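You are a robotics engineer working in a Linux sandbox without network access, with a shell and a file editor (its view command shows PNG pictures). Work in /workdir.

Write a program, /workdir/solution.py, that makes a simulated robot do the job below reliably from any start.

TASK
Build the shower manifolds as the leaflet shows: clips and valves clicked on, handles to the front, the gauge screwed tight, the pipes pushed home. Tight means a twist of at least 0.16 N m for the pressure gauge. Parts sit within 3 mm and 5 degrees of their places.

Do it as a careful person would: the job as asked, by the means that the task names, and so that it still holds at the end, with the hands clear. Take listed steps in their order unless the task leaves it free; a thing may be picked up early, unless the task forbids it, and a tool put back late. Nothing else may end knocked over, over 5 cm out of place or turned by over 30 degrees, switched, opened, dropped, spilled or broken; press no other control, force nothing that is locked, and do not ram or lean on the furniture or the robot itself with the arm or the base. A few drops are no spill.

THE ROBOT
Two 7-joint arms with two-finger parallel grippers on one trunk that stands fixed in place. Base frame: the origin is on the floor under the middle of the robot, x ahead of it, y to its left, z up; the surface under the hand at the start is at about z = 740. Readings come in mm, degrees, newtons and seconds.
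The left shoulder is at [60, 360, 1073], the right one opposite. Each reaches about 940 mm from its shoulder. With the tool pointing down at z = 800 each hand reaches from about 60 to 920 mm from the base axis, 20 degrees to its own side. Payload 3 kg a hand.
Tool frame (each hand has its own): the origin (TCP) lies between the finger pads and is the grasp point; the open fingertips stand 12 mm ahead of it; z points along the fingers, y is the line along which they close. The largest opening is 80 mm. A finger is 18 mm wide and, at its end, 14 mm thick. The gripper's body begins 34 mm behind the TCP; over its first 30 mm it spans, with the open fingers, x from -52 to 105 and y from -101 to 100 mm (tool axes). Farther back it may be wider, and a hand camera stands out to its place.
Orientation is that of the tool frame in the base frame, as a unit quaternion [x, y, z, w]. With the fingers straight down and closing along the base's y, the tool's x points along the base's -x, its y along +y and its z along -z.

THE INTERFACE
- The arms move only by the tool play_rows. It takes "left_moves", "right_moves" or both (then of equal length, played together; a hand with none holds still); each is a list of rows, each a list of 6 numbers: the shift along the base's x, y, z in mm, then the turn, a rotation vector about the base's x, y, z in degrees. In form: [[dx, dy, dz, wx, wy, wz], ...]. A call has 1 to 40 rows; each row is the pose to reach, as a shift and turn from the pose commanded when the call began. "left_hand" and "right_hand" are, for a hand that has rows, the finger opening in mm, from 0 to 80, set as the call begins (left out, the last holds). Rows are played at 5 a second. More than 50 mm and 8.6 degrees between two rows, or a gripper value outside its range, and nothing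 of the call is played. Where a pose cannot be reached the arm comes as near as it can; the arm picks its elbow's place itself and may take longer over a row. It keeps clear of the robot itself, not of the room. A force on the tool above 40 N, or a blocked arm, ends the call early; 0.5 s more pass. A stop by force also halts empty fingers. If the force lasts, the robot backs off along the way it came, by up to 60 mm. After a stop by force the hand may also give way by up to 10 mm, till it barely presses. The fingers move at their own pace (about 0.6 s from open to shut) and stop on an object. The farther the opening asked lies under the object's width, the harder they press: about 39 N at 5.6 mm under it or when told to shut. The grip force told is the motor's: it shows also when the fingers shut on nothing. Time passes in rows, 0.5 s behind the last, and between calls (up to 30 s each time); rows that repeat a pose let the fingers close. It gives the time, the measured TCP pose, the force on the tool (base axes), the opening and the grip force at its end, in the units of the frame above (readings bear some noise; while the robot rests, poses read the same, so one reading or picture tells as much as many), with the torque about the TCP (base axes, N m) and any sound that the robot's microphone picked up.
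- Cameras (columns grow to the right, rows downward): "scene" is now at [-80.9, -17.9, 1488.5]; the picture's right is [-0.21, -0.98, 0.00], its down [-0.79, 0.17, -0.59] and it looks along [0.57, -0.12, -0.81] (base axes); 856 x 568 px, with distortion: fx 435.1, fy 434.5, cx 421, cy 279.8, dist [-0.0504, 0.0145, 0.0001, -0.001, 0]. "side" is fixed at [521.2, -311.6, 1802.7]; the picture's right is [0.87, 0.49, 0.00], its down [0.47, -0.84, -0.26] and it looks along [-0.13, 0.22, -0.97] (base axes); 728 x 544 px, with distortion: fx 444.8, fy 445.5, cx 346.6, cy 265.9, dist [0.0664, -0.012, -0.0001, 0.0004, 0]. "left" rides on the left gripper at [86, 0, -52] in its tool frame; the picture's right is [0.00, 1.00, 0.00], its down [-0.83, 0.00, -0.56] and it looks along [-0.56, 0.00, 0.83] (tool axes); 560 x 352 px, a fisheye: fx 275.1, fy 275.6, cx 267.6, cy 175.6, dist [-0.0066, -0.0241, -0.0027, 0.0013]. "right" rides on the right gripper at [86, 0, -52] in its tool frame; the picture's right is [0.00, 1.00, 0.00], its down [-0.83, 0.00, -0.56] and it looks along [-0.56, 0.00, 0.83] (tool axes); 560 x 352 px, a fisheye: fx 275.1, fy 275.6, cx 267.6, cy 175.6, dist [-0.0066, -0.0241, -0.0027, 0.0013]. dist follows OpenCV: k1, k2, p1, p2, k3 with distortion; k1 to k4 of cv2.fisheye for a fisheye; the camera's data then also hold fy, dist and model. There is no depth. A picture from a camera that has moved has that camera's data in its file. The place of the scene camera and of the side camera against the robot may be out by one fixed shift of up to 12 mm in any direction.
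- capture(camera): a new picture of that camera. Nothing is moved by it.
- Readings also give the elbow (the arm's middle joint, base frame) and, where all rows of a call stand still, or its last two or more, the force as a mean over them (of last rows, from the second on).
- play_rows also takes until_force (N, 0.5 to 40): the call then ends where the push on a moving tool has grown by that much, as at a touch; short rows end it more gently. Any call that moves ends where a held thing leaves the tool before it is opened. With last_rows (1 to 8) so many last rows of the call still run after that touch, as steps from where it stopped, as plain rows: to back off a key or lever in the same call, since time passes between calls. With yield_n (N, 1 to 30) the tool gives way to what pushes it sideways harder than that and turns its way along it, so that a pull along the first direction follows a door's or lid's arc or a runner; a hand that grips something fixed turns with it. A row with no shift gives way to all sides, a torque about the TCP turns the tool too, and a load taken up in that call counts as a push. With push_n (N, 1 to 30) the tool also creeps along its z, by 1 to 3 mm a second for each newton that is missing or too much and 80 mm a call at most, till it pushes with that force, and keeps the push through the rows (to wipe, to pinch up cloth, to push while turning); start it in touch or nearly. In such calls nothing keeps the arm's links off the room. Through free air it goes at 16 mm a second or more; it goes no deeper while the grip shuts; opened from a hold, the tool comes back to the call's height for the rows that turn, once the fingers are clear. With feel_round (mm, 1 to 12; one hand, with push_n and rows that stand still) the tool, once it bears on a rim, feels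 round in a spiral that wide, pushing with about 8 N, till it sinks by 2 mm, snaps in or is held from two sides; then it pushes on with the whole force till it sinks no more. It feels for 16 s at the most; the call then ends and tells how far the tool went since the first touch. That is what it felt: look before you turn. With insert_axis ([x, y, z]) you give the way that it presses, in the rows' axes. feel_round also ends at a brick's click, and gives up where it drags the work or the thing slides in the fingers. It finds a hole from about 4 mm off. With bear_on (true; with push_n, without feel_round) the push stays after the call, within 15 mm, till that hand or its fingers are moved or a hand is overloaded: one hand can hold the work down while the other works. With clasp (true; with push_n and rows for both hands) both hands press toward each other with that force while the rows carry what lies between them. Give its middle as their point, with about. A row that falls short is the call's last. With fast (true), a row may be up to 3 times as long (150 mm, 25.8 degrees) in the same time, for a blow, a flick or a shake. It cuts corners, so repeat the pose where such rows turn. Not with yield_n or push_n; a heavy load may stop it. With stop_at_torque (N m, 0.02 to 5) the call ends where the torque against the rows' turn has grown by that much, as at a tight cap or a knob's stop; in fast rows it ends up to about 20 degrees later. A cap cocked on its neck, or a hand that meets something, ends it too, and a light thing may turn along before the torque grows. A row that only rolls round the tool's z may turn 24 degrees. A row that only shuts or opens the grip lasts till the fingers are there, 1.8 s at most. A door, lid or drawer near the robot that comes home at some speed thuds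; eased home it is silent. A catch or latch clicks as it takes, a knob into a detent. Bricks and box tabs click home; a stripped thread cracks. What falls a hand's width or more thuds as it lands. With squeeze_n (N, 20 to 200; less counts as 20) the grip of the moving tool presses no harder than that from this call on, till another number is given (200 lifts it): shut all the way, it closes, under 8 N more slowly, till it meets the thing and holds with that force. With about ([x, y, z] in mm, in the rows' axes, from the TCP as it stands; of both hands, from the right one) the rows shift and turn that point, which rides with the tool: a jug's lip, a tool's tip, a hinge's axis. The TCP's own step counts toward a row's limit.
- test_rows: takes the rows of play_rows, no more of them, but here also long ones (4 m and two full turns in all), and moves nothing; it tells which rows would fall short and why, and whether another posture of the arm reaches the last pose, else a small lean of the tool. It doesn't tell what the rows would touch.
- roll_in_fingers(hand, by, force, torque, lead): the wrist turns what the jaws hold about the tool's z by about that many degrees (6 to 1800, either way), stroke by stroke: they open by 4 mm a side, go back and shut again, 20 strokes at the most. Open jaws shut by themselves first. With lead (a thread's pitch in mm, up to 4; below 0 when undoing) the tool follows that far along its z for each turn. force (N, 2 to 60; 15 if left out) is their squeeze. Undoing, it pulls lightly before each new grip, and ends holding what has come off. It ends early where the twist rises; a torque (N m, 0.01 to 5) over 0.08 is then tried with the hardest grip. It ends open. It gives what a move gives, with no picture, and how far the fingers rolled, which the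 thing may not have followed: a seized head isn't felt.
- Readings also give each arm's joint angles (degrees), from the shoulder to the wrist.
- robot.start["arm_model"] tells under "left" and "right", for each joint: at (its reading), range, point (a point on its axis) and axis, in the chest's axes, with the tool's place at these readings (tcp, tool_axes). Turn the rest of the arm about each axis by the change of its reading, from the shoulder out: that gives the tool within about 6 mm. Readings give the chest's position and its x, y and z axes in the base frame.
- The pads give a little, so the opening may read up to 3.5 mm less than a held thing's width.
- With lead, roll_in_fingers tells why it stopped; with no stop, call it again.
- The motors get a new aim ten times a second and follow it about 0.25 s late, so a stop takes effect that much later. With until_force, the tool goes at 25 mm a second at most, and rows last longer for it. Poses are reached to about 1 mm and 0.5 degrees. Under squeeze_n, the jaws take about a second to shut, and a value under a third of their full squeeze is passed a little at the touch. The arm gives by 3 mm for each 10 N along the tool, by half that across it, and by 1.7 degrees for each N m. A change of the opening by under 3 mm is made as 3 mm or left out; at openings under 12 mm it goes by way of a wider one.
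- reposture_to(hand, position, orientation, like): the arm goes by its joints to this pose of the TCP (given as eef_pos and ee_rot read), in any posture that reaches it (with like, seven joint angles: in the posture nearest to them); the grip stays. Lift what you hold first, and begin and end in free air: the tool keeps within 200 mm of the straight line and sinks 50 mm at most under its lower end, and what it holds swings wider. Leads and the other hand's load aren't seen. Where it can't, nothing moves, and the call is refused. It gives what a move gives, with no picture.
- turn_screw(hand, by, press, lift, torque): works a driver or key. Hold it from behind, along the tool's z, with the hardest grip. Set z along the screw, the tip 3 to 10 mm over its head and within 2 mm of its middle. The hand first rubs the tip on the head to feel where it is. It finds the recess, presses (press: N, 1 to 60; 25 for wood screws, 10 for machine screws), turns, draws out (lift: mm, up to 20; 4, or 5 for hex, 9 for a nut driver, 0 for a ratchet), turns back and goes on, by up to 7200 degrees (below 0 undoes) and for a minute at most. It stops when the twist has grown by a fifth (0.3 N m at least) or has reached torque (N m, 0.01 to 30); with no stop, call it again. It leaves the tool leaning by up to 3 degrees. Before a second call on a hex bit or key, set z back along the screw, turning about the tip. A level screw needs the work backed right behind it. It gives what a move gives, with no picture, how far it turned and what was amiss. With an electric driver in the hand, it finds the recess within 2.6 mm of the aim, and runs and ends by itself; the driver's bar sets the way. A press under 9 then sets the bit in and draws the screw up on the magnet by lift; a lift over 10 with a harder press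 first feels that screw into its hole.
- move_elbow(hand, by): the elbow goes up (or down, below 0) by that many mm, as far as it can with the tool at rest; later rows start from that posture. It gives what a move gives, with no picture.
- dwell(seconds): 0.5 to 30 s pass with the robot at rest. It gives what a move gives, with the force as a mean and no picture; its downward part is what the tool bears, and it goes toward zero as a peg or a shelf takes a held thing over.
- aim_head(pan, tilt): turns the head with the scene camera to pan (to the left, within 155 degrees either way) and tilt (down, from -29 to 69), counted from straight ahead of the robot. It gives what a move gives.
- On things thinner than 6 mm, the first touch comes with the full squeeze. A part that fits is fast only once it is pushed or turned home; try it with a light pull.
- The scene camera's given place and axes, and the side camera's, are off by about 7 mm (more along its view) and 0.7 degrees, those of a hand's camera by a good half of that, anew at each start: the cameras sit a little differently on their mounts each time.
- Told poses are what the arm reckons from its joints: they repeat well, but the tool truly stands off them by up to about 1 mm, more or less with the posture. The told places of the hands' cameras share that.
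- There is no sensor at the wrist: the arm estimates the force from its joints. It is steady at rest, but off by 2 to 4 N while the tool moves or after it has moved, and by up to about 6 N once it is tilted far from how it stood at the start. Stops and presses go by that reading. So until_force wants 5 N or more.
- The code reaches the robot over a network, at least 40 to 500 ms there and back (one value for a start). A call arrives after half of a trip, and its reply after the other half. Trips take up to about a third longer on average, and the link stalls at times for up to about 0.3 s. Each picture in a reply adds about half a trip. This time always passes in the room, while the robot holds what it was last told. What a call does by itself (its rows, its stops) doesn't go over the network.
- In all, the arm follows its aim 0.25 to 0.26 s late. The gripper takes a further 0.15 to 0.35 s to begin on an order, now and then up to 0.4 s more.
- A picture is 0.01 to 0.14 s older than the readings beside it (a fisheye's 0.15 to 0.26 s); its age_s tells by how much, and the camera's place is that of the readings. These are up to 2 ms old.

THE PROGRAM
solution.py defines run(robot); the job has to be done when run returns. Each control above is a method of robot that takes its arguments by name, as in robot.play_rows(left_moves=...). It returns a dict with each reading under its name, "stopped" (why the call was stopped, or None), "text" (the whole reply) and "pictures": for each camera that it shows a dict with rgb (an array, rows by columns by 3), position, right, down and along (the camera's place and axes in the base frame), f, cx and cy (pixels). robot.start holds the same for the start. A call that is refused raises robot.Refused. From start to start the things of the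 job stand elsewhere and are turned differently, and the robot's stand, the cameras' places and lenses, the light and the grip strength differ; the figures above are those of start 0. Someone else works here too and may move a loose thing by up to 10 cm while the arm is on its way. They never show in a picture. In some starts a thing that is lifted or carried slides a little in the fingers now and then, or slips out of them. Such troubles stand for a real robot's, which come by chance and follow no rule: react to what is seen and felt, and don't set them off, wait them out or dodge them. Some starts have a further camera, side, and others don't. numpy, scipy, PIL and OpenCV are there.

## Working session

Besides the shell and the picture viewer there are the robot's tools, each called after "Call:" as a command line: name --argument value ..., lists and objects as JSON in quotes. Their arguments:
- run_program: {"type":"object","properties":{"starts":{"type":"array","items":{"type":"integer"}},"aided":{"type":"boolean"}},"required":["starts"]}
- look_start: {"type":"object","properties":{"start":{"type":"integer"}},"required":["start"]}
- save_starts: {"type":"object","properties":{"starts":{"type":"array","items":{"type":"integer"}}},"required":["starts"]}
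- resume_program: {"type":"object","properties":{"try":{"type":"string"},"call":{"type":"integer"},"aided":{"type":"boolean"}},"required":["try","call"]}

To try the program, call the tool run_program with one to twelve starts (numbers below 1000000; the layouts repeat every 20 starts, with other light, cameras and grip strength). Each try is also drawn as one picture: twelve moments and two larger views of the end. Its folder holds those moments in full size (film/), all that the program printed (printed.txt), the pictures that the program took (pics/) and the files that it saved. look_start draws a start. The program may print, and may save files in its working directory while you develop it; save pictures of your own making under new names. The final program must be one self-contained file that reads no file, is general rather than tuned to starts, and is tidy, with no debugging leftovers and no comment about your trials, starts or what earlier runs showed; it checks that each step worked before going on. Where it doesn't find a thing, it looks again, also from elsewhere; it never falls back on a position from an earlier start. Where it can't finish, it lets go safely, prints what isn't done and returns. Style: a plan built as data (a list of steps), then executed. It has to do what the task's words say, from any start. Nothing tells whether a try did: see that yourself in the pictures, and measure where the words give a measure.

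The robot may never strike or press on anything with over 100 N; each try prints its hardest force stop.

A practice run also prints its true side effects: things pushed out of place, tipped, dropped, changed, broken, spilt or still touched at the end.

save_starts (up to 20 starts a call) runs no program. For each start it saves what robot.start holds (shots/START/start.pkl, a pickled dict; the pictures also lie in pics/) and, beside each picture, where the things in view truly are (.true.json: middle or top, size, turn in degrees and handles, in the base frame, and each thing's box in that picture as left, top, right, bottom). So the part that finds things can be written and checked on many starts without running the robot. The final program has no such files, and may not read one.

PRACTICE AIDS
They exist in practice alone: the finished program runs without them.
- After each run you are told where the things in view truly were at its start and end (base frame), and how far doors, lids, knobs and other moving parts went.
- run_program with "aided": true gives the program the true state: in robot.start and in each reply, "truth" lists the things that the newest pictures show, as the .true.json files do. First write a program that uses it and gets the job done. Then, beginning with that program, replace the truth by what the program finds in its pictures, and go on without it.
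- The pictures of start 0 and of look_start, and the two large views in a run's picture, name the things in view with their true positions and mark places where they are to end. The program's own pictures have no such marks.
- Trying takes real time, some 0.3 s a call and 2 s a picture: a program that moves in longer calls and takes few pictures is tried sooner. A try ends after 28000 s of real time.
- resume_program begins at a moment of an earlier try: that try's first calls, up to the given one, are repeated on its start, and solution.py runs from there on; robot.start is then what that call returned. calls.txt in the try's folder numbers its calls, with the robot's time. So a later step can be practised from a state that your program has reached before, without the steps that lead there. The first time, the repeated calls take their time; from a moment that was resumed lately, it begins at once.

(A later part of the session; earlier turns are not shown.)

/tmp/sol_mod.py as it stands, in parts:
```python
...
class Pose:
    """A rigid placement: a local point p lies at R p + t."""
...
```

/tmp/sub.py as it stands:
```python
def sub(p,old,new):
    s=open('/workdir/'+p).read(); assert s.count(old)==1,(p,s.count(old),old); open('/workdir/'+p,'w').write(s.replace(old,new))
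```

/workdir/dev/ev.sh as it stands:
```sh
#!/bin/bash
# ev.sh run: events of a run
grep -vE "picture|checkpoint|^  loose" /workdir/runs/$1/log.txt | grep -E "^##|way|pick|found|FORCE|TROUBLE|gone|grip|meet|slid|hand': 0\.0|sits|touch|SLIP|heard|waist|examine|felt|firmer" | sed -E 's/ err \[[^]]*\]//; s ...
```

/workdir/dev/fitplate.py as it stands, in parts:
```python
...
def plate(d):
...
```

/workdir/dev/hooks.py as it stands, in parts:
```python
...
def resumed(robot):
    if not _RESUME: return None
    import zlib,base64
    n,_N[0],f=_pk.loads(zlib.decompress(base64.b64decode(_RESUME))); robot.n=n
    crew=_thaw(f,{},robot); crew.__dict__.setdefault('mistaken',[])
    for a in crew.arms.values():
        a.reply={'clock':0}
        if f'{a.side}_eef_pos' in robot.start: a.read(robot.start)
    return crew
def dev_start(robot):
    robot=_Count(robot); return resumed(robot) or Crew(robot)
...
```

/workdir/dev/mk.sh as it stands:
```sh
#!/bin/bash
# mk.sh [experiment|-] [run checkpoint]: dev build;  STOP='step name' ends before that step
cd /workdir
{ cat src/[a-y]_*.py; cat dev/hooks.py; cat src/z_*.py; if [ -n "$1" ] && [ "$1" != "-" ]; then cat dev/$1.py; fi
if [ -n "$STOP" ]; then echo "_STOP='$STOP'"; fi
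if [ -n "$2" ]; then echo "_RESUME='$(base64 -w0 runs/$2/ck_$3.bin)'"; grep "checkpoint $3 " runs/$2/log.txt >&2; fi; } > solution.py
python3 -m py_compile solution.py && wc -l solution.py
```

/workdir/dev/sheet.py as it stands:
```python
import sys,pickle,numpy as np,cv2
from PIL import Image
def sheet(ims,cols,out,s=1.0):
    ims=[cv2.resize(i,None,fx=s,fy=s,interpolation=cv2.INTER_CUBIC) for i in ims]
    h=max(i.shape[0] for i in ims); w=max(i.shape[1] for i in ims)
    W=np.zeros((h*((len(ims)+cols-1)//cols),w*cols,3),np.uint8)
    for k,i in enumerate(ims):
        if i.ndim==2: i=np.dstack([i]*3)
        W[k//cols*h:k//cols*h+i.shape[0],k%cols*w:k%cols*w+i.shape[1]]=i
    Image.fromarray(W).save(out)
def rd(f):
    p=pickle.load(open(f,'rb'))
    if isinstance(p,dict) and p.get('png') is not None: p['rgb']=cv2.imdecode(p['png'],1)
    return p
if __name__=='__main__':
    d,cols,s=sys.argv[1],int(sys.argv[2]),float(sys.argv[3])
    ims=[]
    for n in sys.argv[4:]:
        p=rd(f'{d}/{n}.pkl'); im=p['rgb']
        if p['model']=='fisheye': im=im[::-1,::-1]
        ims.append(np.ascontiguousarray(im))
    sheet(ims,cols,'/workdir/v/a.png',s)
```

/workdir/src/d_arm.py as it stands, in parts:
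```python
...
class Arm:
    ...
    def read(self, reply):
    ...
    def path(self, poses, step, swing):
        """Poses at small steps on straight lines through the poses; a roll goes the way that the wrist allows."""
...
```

```bash
cd /workdir && python3 - <<'P'
exec(open('/tmp/sub.py').read())
sub('dev/hooks.py','''        a.reply={'clock':0}
''','''        a.reply={'clock':0}
        if isinstance(a.pops,int): a.pops=[]
        if crew.bench: crew.bench.__dict__.setdefault('leaflet',crew.bench.plate@Pose((220,-170,-6)))
''')
P
STOP='gauge' dev/mk.sh e15 043_start518 9
```

```text
2394 solution.py== checkpoint 9 call 185 picture 47 real 433 cpu 28
```

Call:
resume_program --try "043_start518" --call 185

```text
start 518: the program ran to its end; ended at 383 s after 46 calls; force stops 0; side effects: none; picture: runs/044_start518/film.png
truly, at the start (base frame, mm): hot manifold middle [430.0, 336.0, 785.0], turned 0.0 degrees; red pipe tail middle [533.0, -324.0, 797.0], turned -89.0 degrees; red pipe tail middle [533.0, -399.0, 797.0], turned -89.0 degrees; cold manifold middle [430.0, 255.0, 785.0], turned 0.0 degrees; blue pipe tail middle [458.0, -324.0, 797.0], turned -89.0 degrees; blue pipe tail middle [458.0, -399.0, 797.0], turned -89.0 degrees; blue pipe tail middle [459.0, -474.0, 797.0], turned -89.0 degrees; red push-fit valve middle [359.0, -340.0, 763.0], turned 98.0 degrees; red push-fit valve middle [376.0, -400.0, 784.0], turned -89.0 degrees; blue push-fit valve middle [295.0, -326.0, 784.0], turned -89.0 degrees; blue push-fit valve middle [296.0, -401.0, 784.0], turned -89.0 degrees; blue push-fit valve middle [297.0, -476.0, 784.0], turned -89.0 degrees; saddle clip middle [316.0, 178.0, 767.0], turned -90.0 degrees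; saddle clip middle [396.0, 178.0, 767.0], turned -90.0 degrees; saddle clip middle [476.0, 178.0, 767.0], turned -90.0 degrees; saddle clip middle [556.0, 179.0, 767.0], turned -90.0 degrees
truly, at the end (base frame, mm): hot manifold middle [507.0, -39.0, 784.0], turned -90.0 degrees; red pipe tail middle [533.0, -324.0, 797.0], turned -89.0 degrees; red pipe tail middle [533.0, -399.0, 797.0], turned -89.0 degrees; cold manifold middle [396.0, -39.0, 784.0], turned -91.0 degrees; blue pipe tail middle [458.0, -324.0, 797.0], turned -89.0 degrees; blue pipe tail middle [458.0, -399.0, 797.0], turned -89.0 degrees; blue pipe tail middle [459.0, -474.0, 797.0], turned -89.0 degrees; red push-fit valve middle [359.0, -340.0, 763.0], turned 98.0 degrees; red push-fit valve middle [376.0, -400.0, 784.0], turned -89.0 degrees; blue push-fit valve middle [295.0, -326.0, 784.0], turned -89.0 degrees; blue push-fit valve middle [296.0, -401.0, 784.0], turned -89.0 degrees; blue push-fit valve middle [297.0, -476.0, 784.0], turned -89.0 degrees; saddle clip middle [505.0, -152.0, 777.0], turned -90.0 degrees; saddle clip middle [397.0, 33.0, 777.0], turned -90.0 degrees; saddle clip middle [395.0, -151.0, 777.0], turned 89.0 degrees; saddle clip middle [507.0, 32.0, 777.0], turned -90.0 degrees
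```

```bash
cd /workdir && dev/ev.sh 044_start518 | head -40; cat runs/044_start518/printed.txt
```

```text
## hot right clip
 way ASIDE clip 29 left left [437.3 34.2 772.2] [451.5 173. 778.2] None
 pick clip 0.61 [ 0.6 0.1 -0. ] [0.3 0.1 2. ] hold [ 0. 0. 26.] [127.7 -0. 126.9] 5
 [302.6] L at [445.1 37.8 772.3] ypr [ -0.3 0.8 -155.5] F [-0.8 1.3 2.2] T [0.12, -0.19, 0.16] op 15.4 g 33.4 {'left_hand': 0.0} 
 [304.2] L at [441.8 37.7 796.3] ypr [ -0.2 1. -155.5] F [ -3.5 -0.7 -14.4] T [-0.35, -0.34, 0.22] op 15.4 g 33.2 ['heard: pop']
 grip 0.79 [ 1.8 0. 1.5 -0. 0.4 0. -1.1 0. ]
 [314.7] L at [434.7 183.5 780.6] ypr [ -3.2 -11.6 -29.9] F [-0.8 1.5 1.7] T [-0.01, -0.29, 0.2] op 15.4 g 32.9 {'until_force': 6} 10 (left hand): FORCE 
 way mount clip 150 left right [436. 182. 778.2] [ 506.2 -152.9 761. ] [470. 12.7 857.6]
 pick clip 0.58 [ 7.5 -3.8 -0.1] [-0.1 0.1 1.5] hold [-23.4 0. 3. ] [-0. 90. -0.] 15
 [328.6] L at [456.3 172.1 802. ] ypr [ -0.2 0.5 151.8] F [-0.8 0.9 3.1] T [-0.07, -0.3, 0.23] op 15.1 g 32.7 {'left_hand': 0.0} 
 grip 0.62 [-0. -0. 0.6 0. -0.2 0.1 -0.1 0. ]
 meet 0.95 [ 0.8 1. -0.3] [ 4.7 -0.2 -0.8]
 [345.9] R at [469.1 -9.9 877.4] ypr [44.3 -3.9 -2.7] F [-1.7 0.7 -0.8] T [-0.11, -0.4, 0.22] op 50.5 g 32.8 {'right_hand': 0.0} 
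 grip 0.93 [-0.6 0.1 0.9 -0.1 3.2 0.1 -0.9 0. ]
 [361.7] R at [ 506.8 -152.5 791.8] ypr [ 2.3 -2.5 90.5] F [-1.3 2.8 -3.4] T [-0.28, -0.11, 0.29] op 50.5 g 33.3 {'until_force': 7} 13 (right hand): FORCE 
 touch 1.8
 [363.7] R at [ 506.4 -152.7 790. ] ypr [ 2.3 -3.1 90.5] F [-1. 1.4 -3.3] T [-0.08, -0.09, 0.16] op 50.5 g 32.6 {'until_force': 22} 6 (right hand): FORCE ['heard: snap']
 sits hot right clip 1.0 [ 0.1 0.4 -0.3] [-0.4 -0.5 0.7]
 [376.4] L at [395. 31.1 829.2] ypr [ 0.5 0. -30. ] F [-1.2 1.2 2.2] T [-0.03, -0.18, 0.16] op 0.0 g 25.2 {'left_hand': 0.0} 
 [379.3] L at [395.7 30.3 804.4] ypr [ 0.5 0. -30. ] F [-0.1 1. 4.3] T [0.1, -0.01, 0.14] op 0.0 g 25.7 {'until_force': 7} 11 (left hand): FORCE 
 [381.2] L at [395.6 30.4 803.1] ypr [ 0.5 0.1 -29.9] F [-1.1 3.5 5.2] T [0.05, -0.08, 0.08] op 0.0 g 26.2 {'until_force': 26} 5 (left hand): FORCE ['heard: snap']
## gauge
```

```bash
cd /workdir && dev/final.sh
```

```text
2283 solution.py
once: ['__call__', '__matmul__', '__str__', 'run']
attrs never read: set()
long: []
```

Call:
run_program --starts '[600,601,602,603,604,605,606,607,608,609]'

```text
start 600: the program ran to its end; ended at 642 s after 356 calls; force stops 0; side effects: none; picture: runs/045_start600/film.png
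truly, at the start (base frame, mm): hot manifold middle [460.0, 282.0, 785.0], turned 1.0 degrees; red pipe tail middle [553.0, -386.0, 797.0], turned -90.0 degrees; red pipe tail middle [553.0, -461.0, 797.0], turned -90.0 degrees; cold manifold middle [461.0, 201.0, 785.0], turned 1.0 degrees; blue pipe tail middle [478.0, -386.0, 797.0], turned -90.0 degrees; blue pipe tail middle [478.0, -461.0, 797.0], turned -90.0 degrees; blue pipe tail middle [479.0, -536.0, 797.0], turned -90.0 degrees; red push-fit valve middle [395.0, -387.0, 784.0], turned -90.0 degrees; red push-fit valve middle [395.0, -462.0, 784.0], turned -90.0 degrees; blue push-fit valve middle [315.0, -388.0, 784.0], turned -90.0 degrees; blue push-fit valve middle [315.0, -463.0, 784.0], turned -90.0 degrees; blue push-fit valve middle [316.0, -538.0, 784.0], turned -90.0 degrees; saddle clip middle [347.0, 122.0, 767.0], turned -89.0 degrees; saddle clip middle [427.0, 123.0, 767.0], turned -89.0 degrees; saddle clip middle [507.0, 124.0, 767.0], turned -89.0 degrees; saddle clip middle [599.0, 136.0, 760.0], turned -123.0 degrees
truly, at the end (base frame, mm): hot manifold middle [505.0, -90.0, 784.0], turned -90.0 degrees; red pipe tail middle [505.0, -56.0, 876.0], turned -88.0 degrees; red pipe tail middle [506.0, -111.0, 876.0], turned -91.0 degrees; cold manifold middle [395.0, -89.0, 784.0], turned -90.0 degrees; blue pipe tail middle [395.0, -165.0, 876.0], turned -88.0 degrees; blue pipe tail middle [396.0, -111.0, 876.0], turned -90.0 degrees; blue pipe tail middle [396.0, -56.0, 876.0], turned -91.0 degrees; red push-fit valve middle [498.0, -111.0, 821.0], turned -91.0 degrees; red push-fit valve middle [497.0, -56.0, 821.0], turned -90.0 degrees; blue push-fit valve middle [388.0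, -110.0, 821.0], turned -90.0 degrees; blue push-fit valve middle [388.0, -165.0, 821.0], turned -89.0 degrees; blue push-fit valve middle [388.0, -55.0, 821.0], turned -90.0 degrees; saddle clip middle [395.0, -18.0, 777.0], turned -90.0 degrees; saddle clip middle [505.0, -18.0, 777.0], turned -91.0 degrees; saddle clip middle [395.0, -202.0, 777.0], turned -90.0 degrees; saddle clip middle [505.0, -202.0, 777.0], turned 90.0 degrees

start 601: the program ran to its end; ended at 736 s after 401 calls; force stops 0; side effects: none; picture: runs/045_start601/film.png
truly, at the start (base frame, mm): hot manifold middle [534.0, 238.0, 785.0], turned 0.0 degrees; red pipe tail middle [653.0, -405.0, 797.0], turned -92.0 degrees; red pipe tail middle [650.0, -480.0, 797.0], turned -92.0 degrees; cold manifold middle [534.0, 157.0, 785.0], turned 0.0 degrees; blue pipe tail middle [578.0, -402.0, 797.0], turned -92.0 degrees; blue pipe tail middle [575.0, -477.0, 797.0], turned -92.0 degrees; blue pipe tail middle [573.0, -552.0, 797.0], turned -92.0 degrees; red push-fit valve middle [496.0, -399.0, 784.0], turned -92.0 degrees; red push-fit valve middle [489.0, -469.0, 784.0], turned 45.0 degrees; blue push-fit valve middle [416.0, -396.0, 784.0], turned -92.0 degrees; blue push-fit valve middle [413.0, -471.0, 784.0], turned -92.0 degrees; blue push-fit valve middle [410.0, -546.0, 784.0], turned -92.0 degrees; saddle clip middle [444.0, 69.0, 760.0], turned 178.0 degrees; saddle clip middle [500.0, 80.0, 767.0], turned -90.0 degrees; saddle clip middle [580.0, 80.0, 767.0], turned -90.0 degrees; saddle clip middle [660.0, 80.0, 767.0], turned -90.0 degrees
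truly, at the end (base frame, mm): hot manifold middle [605.0, -140.0, 784.0], turned -90.0 degrees; red pipe tail middle [605.0, -162.0, 876.0], turned -92.0 degrees; red pipe tail middle [605.0, -106.0, 876.0], turned -93.0 degrees; cold manifold middle [495.0, -140.0, 784.0], turned -90.0 degrees; blue pipe tail middle [496.0, -106.0, 876.0], turned -92.0 degrees; blue pipe tail middle [495.0, -162.0, 876.0], turned -92.0 degrees; blue pipe tail middle [497.0, -217.0, 876.0], turned -91.0 degrees; red push-fit valve middle [597.0, -106.0, 821.0], turned -92.0 degrees; red push-fit valve middle [597.0, -161.0, 821.0], turned -90.0 degrees; blue push-fit valve middle [488.0, -216.0, 821.0], turned -89.0 degrees; blue push-fit valve middle [488.0, -161.0, 821.0], turned -91.0 degrees; blue push-fit valve middle [488.0, -106.0, 821.0], turned -90.0 degrees; saddle clip middle [605.0, -252.0, 777.0], turned 90.0 degrees; saddle clip middle [605.0, -68.0, 777.0], turned -90.0 degrees; saddle clip middle [495.0, -68.0, 777.0], turned -90.0 degrees; saddle clip middle [495.0, -252.0, 777.0], turned -90.0 degrees
blue valve 3: the blue valve slipped out of the fingers

start 602: the program ran to its end; ended at 686 s after 388 calls; force stops 0; side effects: none; picture: runs/045_start602/film.png
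truly, at the start (base frame, mm): hot manifold middle [558.0, 373.0, 785.0], turned 1.0 degrees; red pipe tail middle [643.0, -262.0, 797.0], turned -90.0 degrees; red pipe tail middle [643.0, -337.0, 797.0], turned -90.0 degrees; cold manifold middle [559.0, 292.0, 785.0], turned 1.0 degrees; blue pipe tail middle [568.0, -262.0, 797.0], turned -90.0 degrees; blue pipe tail middle [568.0, -337.0, 797.0], turned -90.0 degrees; blue pipe tail middle [568.0, -412.0, 797.0], turned -90.0 degrees; red push-fit valve middle [486.0, -261.0, 784.0], turned -90.0 degrees; red push-fit valve middle [486.0, -336.0, 784.0], turned -90.0 degrees; blue push-fit valve middle [406.0, -261.0, 784.0], turned -90.0 degrees; blue push-fit valve middle [406.0, -336.0, 784.0], turned -90.0 degrees; blue push-fit valve middle [405.0, -411.0, 784.0], turned -90.0 degrees; saddle clip middle [460.0, 214.0, 760.0], turned 88.0 degrees; saddle clip middle [526.0, 215.0, 767.0], turned -89.0 degrees; saddle clip middle [606.0, 215.0, 767.0], turned -89.0 degrees; saddle clip middle [702.0, 207.0, 760.0], turned -5.0 degrees
truly, at the end (base frame, mm): hot manifold middle [605.0, 11.0, 784.0], turned -90.0 degrees; red pipe tail middle [605.0, -11.0, 876.0], turned -90.0 degrees; red pipe tail middle [605.0, 45.0, 876.0], turned -89.0 degrees; cold manifold middle [496.0, 10.0, 784.0], turned -90.0 degrees; blue pipe tail middle [495.0, -12.0, 876.0], turned -90.0 degrees; blue pipe tail middle [496.0, 44.0, 876.0], turned -90.0 degrees; blue pipe tail middle [496.0, -66.0, 876.0], turned -91.0 degrees; red push-fit valve middle [597.0, 45.0, 821.0], turned -90.0 degrees; red push-fit valve middle [597.0, -10.0, 821.0], turned -89.0 degrees; blue push-fit valve middle [488.0, 44.0, 821.0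], turned -91.0 degrees; blue push-fit valve middle [488.0, -66.0, 821.0], turned -91.0 degrees; blue push-fit valve middle [488.0, -11.0, 821.0], turned -90.0 degrees; saddle clip middle [495.0, -102.0, 777.0], turned 91.0 degrees; saddle clip middle [605.0, 82.0, 777.0], turned -90.0 degrees; saddle clip middle [495.0, 82.0, 777.0], turned -90.0 degrees; saddle clip middle [605.0, -102.0, 777.0], turned 90.0 degrees
hot left clip: the clip is not where it was

start 603: the program ran to its end; ended at 713 s after 381 calls; force stops 0; side effects: none; picture: runs/045_start603/film.png
truly, at the start (base frame, mm): hot manifold middle [434.0, 238.0, 785.0], turned 0.0 degrees; red pipe tail middle [538.0, -410.0, 797.0], turned -89.0 degrees; red pipe tail middle [539.0, -485.0, 797.0], turned -89.0 degrees; cold manifold middle [434.0, 157.0, 785.0], turned 0.0 degrees; blue pipe tail middle [463.0, -410.0, 797.0], turned -89.0 degrees; blue pipe tail middle [464.0, -485.0, 797.0], turned -89.0 degrees; blue pipe tail middle [465.0, -560.0, 797.0], turned -89.0 degrees; red push-fit valve middle [381.0, -411.0, 784.0], turned -89.0 degrees; red push-fit valve middle [381.0, -486.0, 784.0], turned -89.0 degrees; blue push-fit valve middle [301.0, -412.0, 784.0], turned -89.0 degrees; blue push-fit valve middle [284.0, -463.0, 763.0], turned 124.0 degrees; blue push-fit valve middle [302.0, -562.0, 784.0], turned -89.0 degrees; saddle clip middle [320.0, 80.0, 767.0], turned -90.0 degrees; saddle clip middle [388.0, 67.0, 760.0], turned 117.0 degrees; saddle clip middle [480.0, 80.0, 767.0], turned -90.0 degrees; saddle clip middle [560.0, 80.0, 767.0], turned -90.0 degrees
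truly, at the end (base frame, mm): hot manifold middle [505.0, -140.0, 784.0], turned -90.0 degrees; red pipe tail middle [506.0, -106.0, 876.0], turned -89.0 degrees; red pipe tail middle [505.0, -162.0, 876.0], turned -90.0 degrees; cold manifold middle [395.0, -140.0, 784.0], turned -90.0 degrees; blue pipe tail middle [396.0, -106.0, 876.0], turned -91.0 degrees; blue pipe tail middle [396.0, -162.0, 876.0], turned -91.0 degrees; blue pipe tail middle [396.0, -216.0, 876.0], turned -88.0 degrees; red push-fit valve middle [497.0, -161.0, 821.0], turned -90.0 degrees; red push-fit valve middle [497.0, -106.0, 821.0], turned -90.0 degrees; blue push-fit valve middle [388.0, -161.0, 821.0], turned -90.0 degrees; blue push-fit valve middle [388.0, -216.0, 821.0], turned -88.0 degrees; blue push-fit valve middle [388.0, -106.0, 821.0], turned -91.0 degrees; saddle clip middle [505.0, -68.0, 777.0], turned -90.0 degrees; saddle clip middle [505.0, -252.0, 777.0], turned 90.0 degrees; saddle clip middle [395.0, -68.0, 777.0], turned -90.0 degrees; saddle clip middle [395.0, -252.0, 777.0], turned -90.0 degrees

start 604: the program ran to its end; ended at 757 s after 412 calls; force stops 0; side effects: none; picture: runs/045_start604/film.png
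truly, at the start (base frame, mm): hot manifold middle [476.0, 429.0, 785.0], turned -1.0 degrees; red pipe tail middle [605.0, -253.0, 797.0], turned -96.0 degrees; red pipe tail middle [597.0, -328.0, 797.0], turned -96.0 degrees; cold manifold middle [474.0, 348.0, 785.0], turned -1.0 degrees; blue pipe tail middle [530.0, -246.0, 797.0], turned -96.0 degrees; blue pipe tail middle [522.0, -321.0, 797.0], turned -96.0 degrees; blue pipe tail middle [515.0, -395.0, 797.0], turned -96.0 degrees; red push-fit valve middle [424.0, -255.0, 763.0], turned -134.0 degrees; red push-fit valve middle [440.0, -313.0, 784.0], turned -96.0 degrees; blue push-fit valve middle [368.0, -230.0, 784.0], turned -96.0 degrees; blue push-fit valve middle [361.0, -305.0, 784.0], turned -96.0 degrees; blue push-fit valve middle [353.0, -379.0, 784.0], turned -96.0 degrees; saddle clip middle [374.0, 274.0, 760.0], turned 146.0 degrees; saddle clip middle [439.0, 272.0, 767.0], turned -91.0 degrees; saddle clip middle [519.0, 271.0, 767.0], turned -91.0 degrees; saddle clip middle [599.0, 269.0, 767.0], turned -91.0 degrees
truly, at the end (base frame, mm): hot manifold middle [555.0, 61.0, 784.0], turned -90.0 degrees; red pipe tail middle [556.0, 40.0, 876.0], turned -96.0 degrees; red pipe tail middle [556.0, 95.0, 876.0], turned -94.0 degrees; cold manifold middle [445.0, 60.0, 784.0], turned -90.0 degrees; blue pipe tail middle [446.0, 93.0, 876.0], turned -94.0 degrees; blue pipe tail middle [446.0, -16.0, 876.0], turned -94.0 degrees; blue pipe tail middle [446.0, 39.0, 876.0], turned -95.0 degrees; red push-fit valve middle [548.0, 40.0, 821.0], turned -90.0 degrees; red push-fit valve middle [548.0, 95.0, 821.0], turned -90.0 degrees; blue push-fit valve middle [438.0, 94.0, 821.0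], turned -90.0 degrees; blue push-fit valve middle [438.0, 39.0, 821.0], turned -90.0 degrees; blue push-fit valve middle [438.0, -16.0, 821.0], turned -89.0 degrees; saddle clip middle [555.0, -52.0, 777.0], turned 90.0 degrees; saddle clip middle [445.0, 132.0, 777.0], turned -90.0 degrees; saddle clip middle [445.0, -52.0, 777.0], turned -90.0 degrees; saddle clip middle [555.0, 132.0, 777.0], turned -90.0 degrees

start 605: the program ran to its end; ended at 761 s after 429 calls; force stops 1, the hardest at 40 N; side effects: none; picture: runs/045_start605/film.png
truly, at the start (base frame, mm): hot manifold middle [534.0, 388.0, 785.0], turned 0.0 degrees; red pipe tail middle [634.0, -236.0, 797.0], turned -89.0 degrees; red pipe tail middle [635.0, -311.0, 797.0], turned -89.0 degrees; cold manifold middle [534.0, 307.0, 785.0], turned 0.0 degrees; blue pipe tail middle [559.0, -237.0, 797.0], turned -89.0 degrees; blue pipe tail middle [560.0, -312.0, 797.0], turned -89.0 degrees; blue pipe tail middle [560.0, -387.0, 797.0], turned -89.0 degrees; red push-fit valve middle [476.0, -238.0, 784.0], turned -89.0 degrees; red push-fit valve middle [477.0, -313.0, 784.0], turned -89.0 degrees; blue push-fit valve middle [396.0, -238.0, 784.0], turned -89.0 degrees; blue push-fit valve middle [397.0, -313.0, 784.0], turned -89.0 degrees; blue push-fit valve middle [389.0, -429.0, 759.0], turned -90.0 degrees; saddle clip middle [424.0, 215.0, 760.0], turned -169.0 degrees; saddle clip middle [500.0, 230.0, 767.0], turned -90.0 degrees; saddle clip middle [580.0, 230.0, 767.0], turned -90.0 degrees; saddle clip middle [675.0, 217.0, 760.0], turned 144.0 degrees
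truly, at the end (base frame, mm): hot manifold middle [605.0, 10.0, 784.0], turned -90.0 degrees; red pipe tail middle [606.0, -11.0, 876.0], turned -90.0 degrees; red pipe tail middle [605.0, 44.0, 876.0], turned -89.0 degrees; cold manifold middle [495.0, 10.0, 784.0], turned -90.0 degrees; blue pipe tail middle [495.0, 44.0, 876.0], turned -90.0 degrees; blue pipe tail middle [496.0, -65.0, 876.0], turned -88.0 degrees; blue pipe tail middle [495.0, -11.0, 876.0], turned -90.0 degrees; red push-fit valve middle [597.0, 44.0, 821.0], turned -90.0 degrees; red push-fit valve middle [598.0, -11.0, 821.0], turned -90.0 degrees; blue push-fit valve middle [487.0, 44.0, 821.0], turned -90.0 degrees; blue push-fit valve middle [487.0, -11.0, 821.0], turned -90.0 degrees; blue push-fit valve middle [488.0, -66.0, 821.0], turned -88.0 degrees; saddle clip middle [495.0, -102.0, 777.0], turned 90.0 degrees; saddle clip middle [495.0, 82.0, 777.0], turned -90.0 degrees; saddle clip middle [605.0, 82.0, 777.0], turned -90.0 degrees; saddle clip middle [605.0, -102.0, 777.0], turned 90.0 degrees

start 606: the program ran to its end; ended at 876 s after 503 calls; force stops 1, the hardest at 40 N; side effects: none; picture: runs/045_start606/film.png
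truly, at the start (base frame, mm): hot manifold middle [511.0, 229.0, 785.0], turned 2.0 degrees; red pipe tail middle [652.0, -425.0, 797.0], turned -88.0 degrees; red pipe tail middle [655.0, -500.0, 797.0], turned -88.0 degrees; cold manifold middle [514.0, 148.0, 785.0], turned 2.0 degrees; blue pipe tail middle [577.0, -428.0, 797.0], turned -88.0 degrees; blue pipe tail middle [580.0, -503.0, 797.0], turned -88.0 degrees; blue pipe tail middle [582.0, -578.0, 797.0], turned -88.0 degrees; red push-fit valve middle [494.0, -431.0, 784.0], turned -88.0 degrees; red push-fit valve middle [497.0, -506.0, 784.0], turned -88.0 degrees; blue push-fit valve middle [414.0, -433.0, 784.0], turned -88.0 degrees; blue push-fit valve middle [417.0, -508.0, 784.0], turned -88.0 degrees; blue push-fit valve middle [420.0, -583.0, 784.0], turned -88.0 degrees; saddle clip middle [402.0, 67.0, 767.0], turned -88.0 degrees; saddle clip middle [501.0, 63.0, 760.0], turned -65.0 degrees; saddle clip middle [580.0, 60.0, 760.0], turned -155.0 degrees; saddle clip middle [642.0, 75.0, 767.0], turned -88.0 degrees
truly, at the end (base frame, mm): hot manifold middle [605.0, -139.0, 784.0], turned -90.0 degrees; red pipe tail middle [605.0, -160.0, 876.0], turned -90.0 degrees; red pipe tail middle [606.0, -105.0, 876.0], turned -89.0 degrees; cold manifold middle [495.0, -140.0, 784.0], turned -90.0 degrees; blue pipe tail middle [494.0, -106.0, 876.0], turned -88.0 degrees; blue pipe tail middle [495.0, -161.0, 876.0], turned -89.0 degrees; blue pipe tail middle [496.0, -216.0, 876.0], turned -89.0 degrees; red push-fit valve middle [598.0, -105.0, 821.0], turned -90.0 degrees; red push-fit valve middle [597.0, -160.0, 821.0], turned -91.0 degrees; blue push-fit valve middle [487.0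, -106.0, 821.0], turned -90.0 degrees; blue push-fit valve middle [487.0, -161.0, 821.0], turned -90.0 degrees; blue push-fit valve middle [487.0, -216.0, 821.0], turned -91.0 degrees; saddle clip middle [495.0, -68.0, 777.0], turned -91.0 degrees; saddle clip middle [495.0, -252.0, 777.0], turned 90.0 degrees; saddle clip middle [605.0, -252.0, 777.0], turned 90.0 degrees; saddle clip middle [605.0, -68.0, 777.0], turned -90.0 degrees
cold right clip: the clip is not where it was
gauge: the gauge slipped out of the fingers

start 607: the program ran to its end; ended at 865 s after 445 calls; force stops 0; side effects: none; picture: runs/045_start607/film.png
truly, at the start (base frame, mm): hot manifold middle [445.0, 280.0, 785.0], turned 0.0 degrees; red pipe tail middle [534.0, -383.0, 797.0], turned -89.0 degrees; red pipe tail middle [535.0, -458.0, 797.0], turned -89.0 degrees; cold manifold middle [445.0, 199.0, 785.0], turned 0.0 degrees; blue pipe tail middle [459.0, -384.0, 797.0], turned -89.0 degrees; blue pipe tail middle [460.0, -459.0, 797.0], turned -89.0 degrees; blue pipe tail middle [462.0, -534.0, 797.0], turned -89.0 degrees; red push-fit valve middle [376.0, -386.0, 784.0], turned -89.0 degrees; red push-fit valve middle [386.0, -487.0, 764.0], turned 86.0 degrees; blue push-fit valve middle [325.0, -411.0, 763.0], turned -57.0 degrees; blue push-fit valve middle [298.0, -462.0, 784.0], turned -89.0 degrees; blue push-fit valve middle [299.0, -537.0, 784.0], turned -89.0 degrees; saddle clip middle [350.0, 132.0, 760.0], turned -113.0 degrees; saddle clip middle [426.0, 117.0, 760.0], turned -10.0 degrees; saddle clip middle [489.0, 141.0, 760.0], turned -173.0 degrees; saddle clip middle [571.0, 123.0, 767.0], turned -90.0 degrees
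truly, at the end (base frame, mm): hot manifold middle [505.0, -89.0, 784.0], turned -90.0 degrees; red pipe tail middle [505.0, -110.0, 876.0], turned -88.0 degrees; red pipe tail middle [505.0, -54.0, 876.0], turned -88.0 degrees; cold manifold middle [395.0, -89.0, 784.0], turned -90.0 degrees; blue pipe tail middle [396.0, -56.0, 876.0], turned -89.0 degrees; blue pipe tail middle [396.0, -165.0, 876.0], turned -88.0 degrees; blue pipe tail middle [395.0, -110.0, 876.0], turned -90.0 degrees; red push-fit valve middle [497.0, -55.0, 821.0], turned -90.0 degrees; red push-fit valve middle [497.0, -110.0, 821.0], turned -90.0 degrees; blue push-fit valve middle [388.0, -165.0, 821.0], turned -89.0 degrees; blue push-fit valve middle [388.0, -110.0, 821.0], turned -90.0 degrees; blue push-fit valve middle [388.0, -55.0, 821.0], turned -90.0 degrees; saddle clip middle [395.0, -18.0, 777.0], turned 90.0 degrees; saddle clip middle [395.0, -202.0, 777.0], turned 90.0 degrees; saddle clip middle [505.0, -18.0, 777.0], turned 90.0 degrees; saddle clip middle [505.0, -202.0, 777.0], turned 90.0 degrees
cold right clip: the clip is not where it was

start 608: the program ran to its end; ended at 826 s after 443 calls; force stops 0; side effects: none; picture: runs/045_start608/film.png
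truly, at the start (base frame, mm): hot manifold middle [470.0, 431.0, 785.0], turned 1.0 degrees; red pipe tail middle [603.0, -220.0, 797.0], turned -95.0 degrees; red pipe tail middle [597.0, -295.0, 797.0], turned -95.0 degrees; cold manifold middle [472.0, 350.0, 785.0], turned 1.0 degrees; blue pipe tail middle [529.0, -214.0, 797.0], turned -95.0 degrees; blue pipe tail middle [522.0, -288.0, 797.0], turned -95.0 degrees; blue pipe tail middle [516.0, -363.0, 797.0], turned -95.0 degrees; red push-fit valve middle [446.0, -207.0, 784.0], turned -95.0 degrees; red push-fit valve middle [440.0, -281.0, 784.0], turned -95.0 degrees; blue push-fit valve middle [366.0, -200.0, 784.0], turned -95.0 degrees; blue push-fit valve middle [341.0, -265.0, 763.0], turned 158.0 degrees; blue push-fit valve middle [354.0, -349.0, 784.0], turned -95.0 degrees; saddle clip middle [360.0, 270.0, 767.0], turned -89.0 degrees; saddle clip middle [440.0, 272.0, 767.0], turned -89.0 degrees; saddle clip middle [516.0, 291.0, 760.0], turned 57.0 degrees; saddle clip middle [600.0, 275.0, 767.0], turned -89.0 degrees
truly, at the end (base frame, mm): hot manifold middle [555.0, 60.0, 784.0], turned -90.0 degrees; red pipe tail middle [555.0, 39.0, 876.0], turned -92.0 degrees; red pipe tail middle [555.0, 95.0, 876.0], turned -94.0 degrees; cold manifold middle [445.0, 60.0, 784.0], turned -90.0 degrees; blue pipe tail middle [444.0, 93.0, 876.0], turned -93.0 degrees; blue pipe tail middle [445.0, -17.0, 876.0], turned -93.0 degrees; blue pipe tail middle [445.0, 39.0, 876.0], turned -93.0 degrees; red push-fit valve middle [547.0, 95.0, 821.0], turned -92.0 degrees; red push-fit valve middle [547.0, 39.0, 821.0], turned -89.0 degrees; blue push-fit valve middle [437.0, 94.0, 821.0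], turned -90.0 degrees; blue push-fit valve middle [437.0, -16.0, 821.0], turned -89.0 degrees; blue push-fit valve middle [437.0, 39.0, 821.0], turned -90.0 degrees; saddle clip middle [445.0, -52.0, 777.0], turned -90.0 degrees; saddle clip middle [445.0, 132.0, 777.0], turned -90.0 degrees; saddle clip middle [555.0, -52.0, 777.0], turned 90.0 degrees; saddle clip middle [555.0, 132.0, 777.0], turned -90.0 degrees
hot manifold: the red manifold slipped out of the fingers
hot right clip: the clip is not where it was

start 609: the program ran to its end; ended at 677 s after 386 calls; force stops 0; side effects: none; picture: runs/045_start609/film.png
truly, at the start (base frame, mm): hot manifold middle [468.0, 378.0, 785.0], turned 2.0 degrees; red pipe tail middle [604.0, -294.0, 797.0], turned -94.0 degrees; red pipe tail middle [598.0, -368.0, 797.0], turned -94.0 degrees; cold manifold middle [471.0, 297.0, 785.0], turned 2.0 degrees; blue pipe tail middle [529.0, -288.0, 797.0], turned -94.0 degrees; blue pipe tail middle [524.0, -363.0, 797.0], turned -94.0 degrees; blue pipe tail middle [518.0, -437.0, 797.0], turned -94.0 degrees; red push-fit valve middle [447.0, -281.0, 784.0], turned -94.0 degrees; red push-fit valve middle [441.0, -356.0, 784.0], turned -94.0 degrees; blue push-fit valve middle [367.0, -275.0, 784.0], turned -94.0 degrees; blue push-fit valve middle [386.0, -318.0, 763.0], turned 43.0 degrees; blue push-fit valve middle [356.0, -425.0, 784.0], turned -94.0 degrees; saddle clip middle [359.0, 216.0, 767.0], turned -88.0 degrees; saddle clip middle [439.0, 219.0, 767.0], turned -88.0 degrees; saddle clip middle [519.0, 222.0, 767.0], turned -88.0 degrees; saddle clip middle [599.0, 224.0, 767.0], turned -88.0 degrees
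truly, at the end (base frame, mm): hot manifold middle [555.0, 10.0, 784.0], turned -90.0 degrees; red pipe tail middle [555.0, 43.0, 876.0], turned -92.0 degrees; red pipe tail middle [555.0, -12.0, 876.0], turned -92.0 degrees; cold manifold middle [445.0, 10.0, 784.0], turned -90.0 degrees; blue pipe tail middle [445.0, -11.0, 876.0], turned -94.0 degrees; blue pipe tail middle [445.0, -66.0, 876.0], turned -92.0 degrees; blue pipe tail middle [445.0, 43.0, 876.0], turned -93.0 degrees; red push-fit valve middle [547.0, 44.0, 821.0], turned -90.0 degrees; red push-fit valve middle [547.0, -11.0, 821.0], turned -89.0 degrees; blue push-fit valve middle [437.0, 44.0, 821.0], turned -90.0 degrees; blue push-fit valve middle [437.0, -66.0, 821.0], turned -88.0 degrees; blue push-fit valve middle [437.0, -11.0, 821.0], turned -89.0 degrees; saddle clip middle [555.0, -102.0, 777.0], turned -90.0 degrees; saddle clip middle [445.0, 82.0, 777.0], turned -90.0 degrees; saddle clip middle [555.0, 82.0, 777.0], turned -90.0 degrees; saddle clip middle [445.0, -102.0, 777.0], turned -90.0 degrees
```

```bash
cd /workdir && cp solution.py dev/final_v2.py && ls runs/045_start600 runs/045_start600/pics | head -20; ls runs/045_start600/pics | tail -8; grep -i "roll" runs/045_start600/calls.txt | head
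```

```text
runs/045_start600:
calls.txt
film
film.png
pics
printed.txt
solution.py

runs/045_start600/pics:
000_left.json
000_left.png
000_right.json
000_right.png
000_scene.json
000_scene.png
000_side.json
000_side.png
006_right.json
006_right.png
009_right.json
386_right.json
386_right.png
389_right.json
389_right.png
392_right.json
392_right.png
395_right.json
395_right.png
186 318.1 s roll_in_fingers
187 376.3 s roll_in_fingers
188 389.8 s roll_in_fingers
```

```bash
cd /workdir && python3 - <<'P'
import glob,cv2,numpy as np,sys
sys.path.insert(0,'dev')
from sheet import sheet
ims=[]
for n in range(600,610):
    fs=sorted(glob.glob(f'runs/045_start{n}/pics/*.png'))
    im=cv2.imread(fs[-3])[::-1,::-1,::-1]
    im=np.ascontiguousarray(im[30:330,90:490]); cv2.putText(im,str(n),(4,18),0,0.6,(255,255,0),2); ims.append(im)
    print(n,[l.split()[1] for l in open(f'runs/045_start{n}/calls.txt') if 'roll_in' in l])
sheet(ims,4,'/tmp/a.png')
P
```

```text
600 ['318.1', '376.3', '389.8']
601 ['314.6', '366.9', '381.6']
602 ['356.2', '415.3', '429.2']
603 ['318.2', '379.0', '393.1']
604 ['330.5', '388.7', '402.3']
605 ['367.5', '418.0', '431.9']
606 ['424.2', '481.5', '495.8']
607 ['451.3', '502.4', '516.4']
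608 ['384.6', '434.8', '448.2']
609 ['299.6', '358.8', '372.5']
```

View /tmp/a.png

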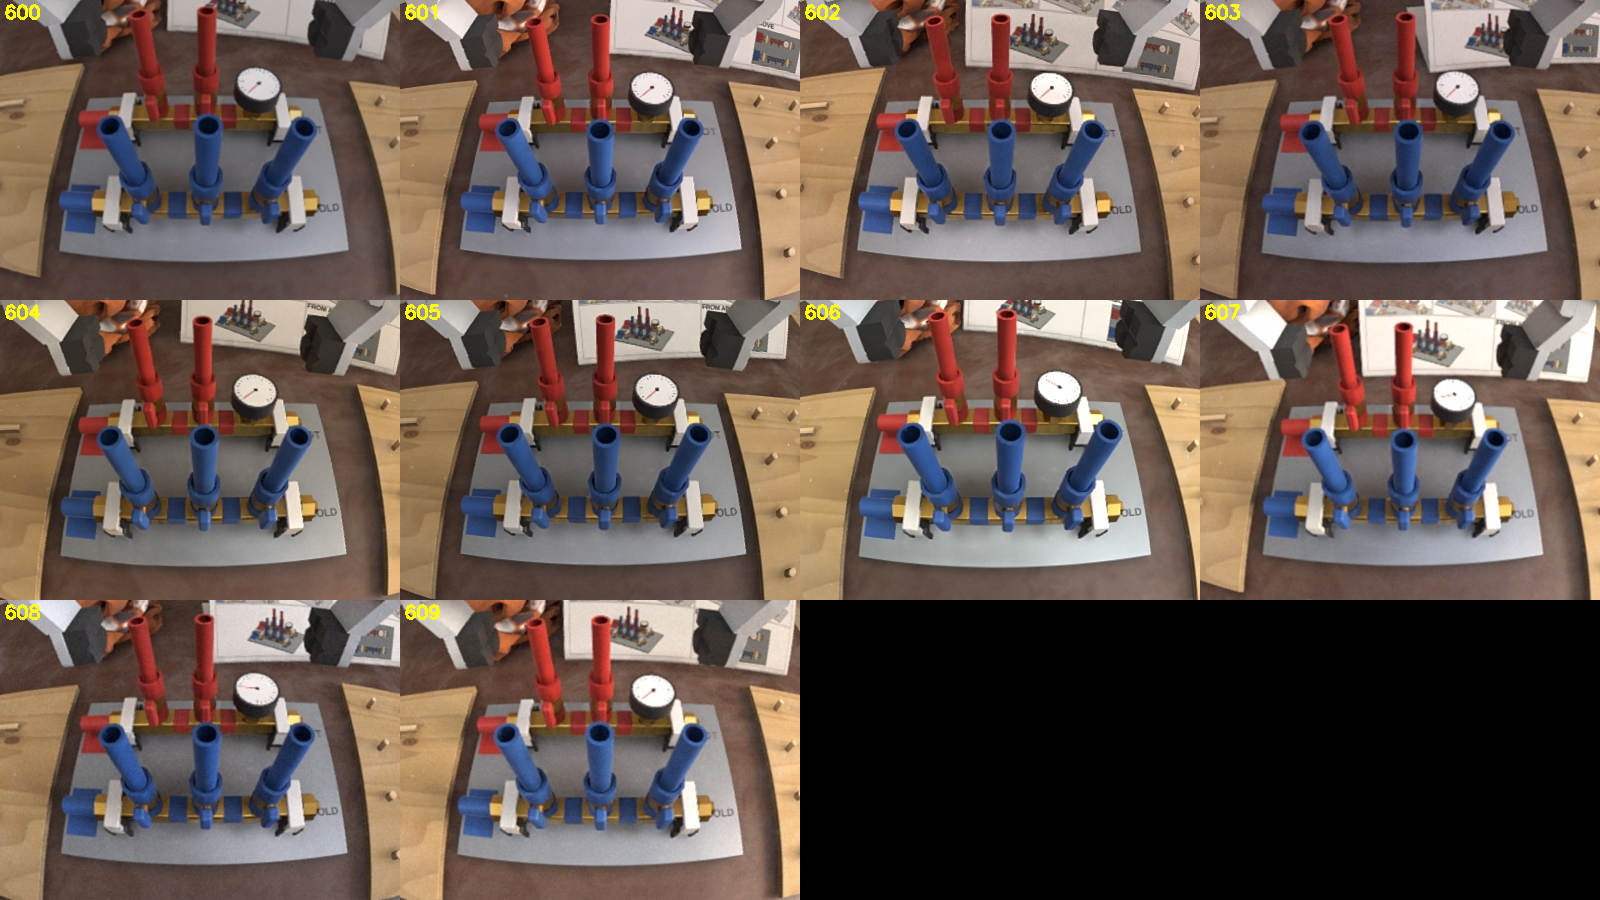

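```bash
cd /workdir && python3 - <<'P'
exec(open('dev/dv.py').read())
import json
ims=[]
for n in (600,604,606,607,608):
    d=f'runs/045_start{n}'
    calls=[l.split() for l in open(d+'/calls.txt')]
    first=next(int(c[0]) for c in calls if 'roll_in_fingers' in c)
    fs=sorted(glob.glob(d+'/pics/*_right.png'))
    print(n,first,[f[-13:-10] for f in fs][20:40])
P
cat runs/045_start600/pics/386_right.json; sed -n 170,195p runs/045_start600/calls.txt
```

```text
600 186 ['248', '253', '256', '263', '268', '290', '297', '302', '305', '308', '311', '315', '321', '327', '330', '337', '342', '345', '351', '357']
604 181 ['261', '267', '273', '280', '303', '309', '315', '318', '324', '329', '332', '339', '344', '361', '367', '375', '388', '394', '400', '403']
606 241 ['267', '270', '277', '286', '289', '296', '301', '304', '307', '313', '317', '323', '325', '328', '333', '336', '339', '356', '359', '362']
607 232 ['262', '268', '277', '280', '287', '292', '295', '298', '301', '308', '331', '337', '342', '346', '352', '357', '360', '363', '367', '374']
608 200 ['253', '258', '275', '278', '285', '290', '293', '299', '305', '325', '331', '336', '339', '342', '346', '352', '358', '364', '397', '403']
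{"position": [320.9, -209.5, 1006.3], "right": [-0.5192, 0.8546, 0.0063], "down": [0.7095, 0.4268, 0.5609], "along": [0.4766, 0.2957, -0.8279], "f": 275.1, "cx": 267.6, "cy": 175.6, "fy": 275.6, "dist": [-0.0066, -0.0241, -0.0027, 0.0013], "model": "fisheye", "age_s": 0.247}170 227.4 s play_rows
171 228.4 s play_rows
172 229.8 s play_rows
173 229.8 s capture
174 230.2 s test_rows
175 233.6 s play_rows
176 233.7 s capture
177 236.2 s play_rows
178 237.9 s play_rows
179 239.2 s play_rows
180 239.3 s test_rows
181 242.8 s play_rows
182 242.8 s capture
183 244.5 s play_rows
184 244.6 s capture
185 251.1 s play_rows
186 318.1 s roll_in_fingers
187 376.3 s roll_in_fingers
188 389.8 s roll_in_fingers
189 390.7 s play_rows
190 392.1 s play_rows
191 392.2 s capture
192 392.5 s test_rows
193 396.8 s play_rows
194 396.9 s capture
195 399.4 s play_rows
```

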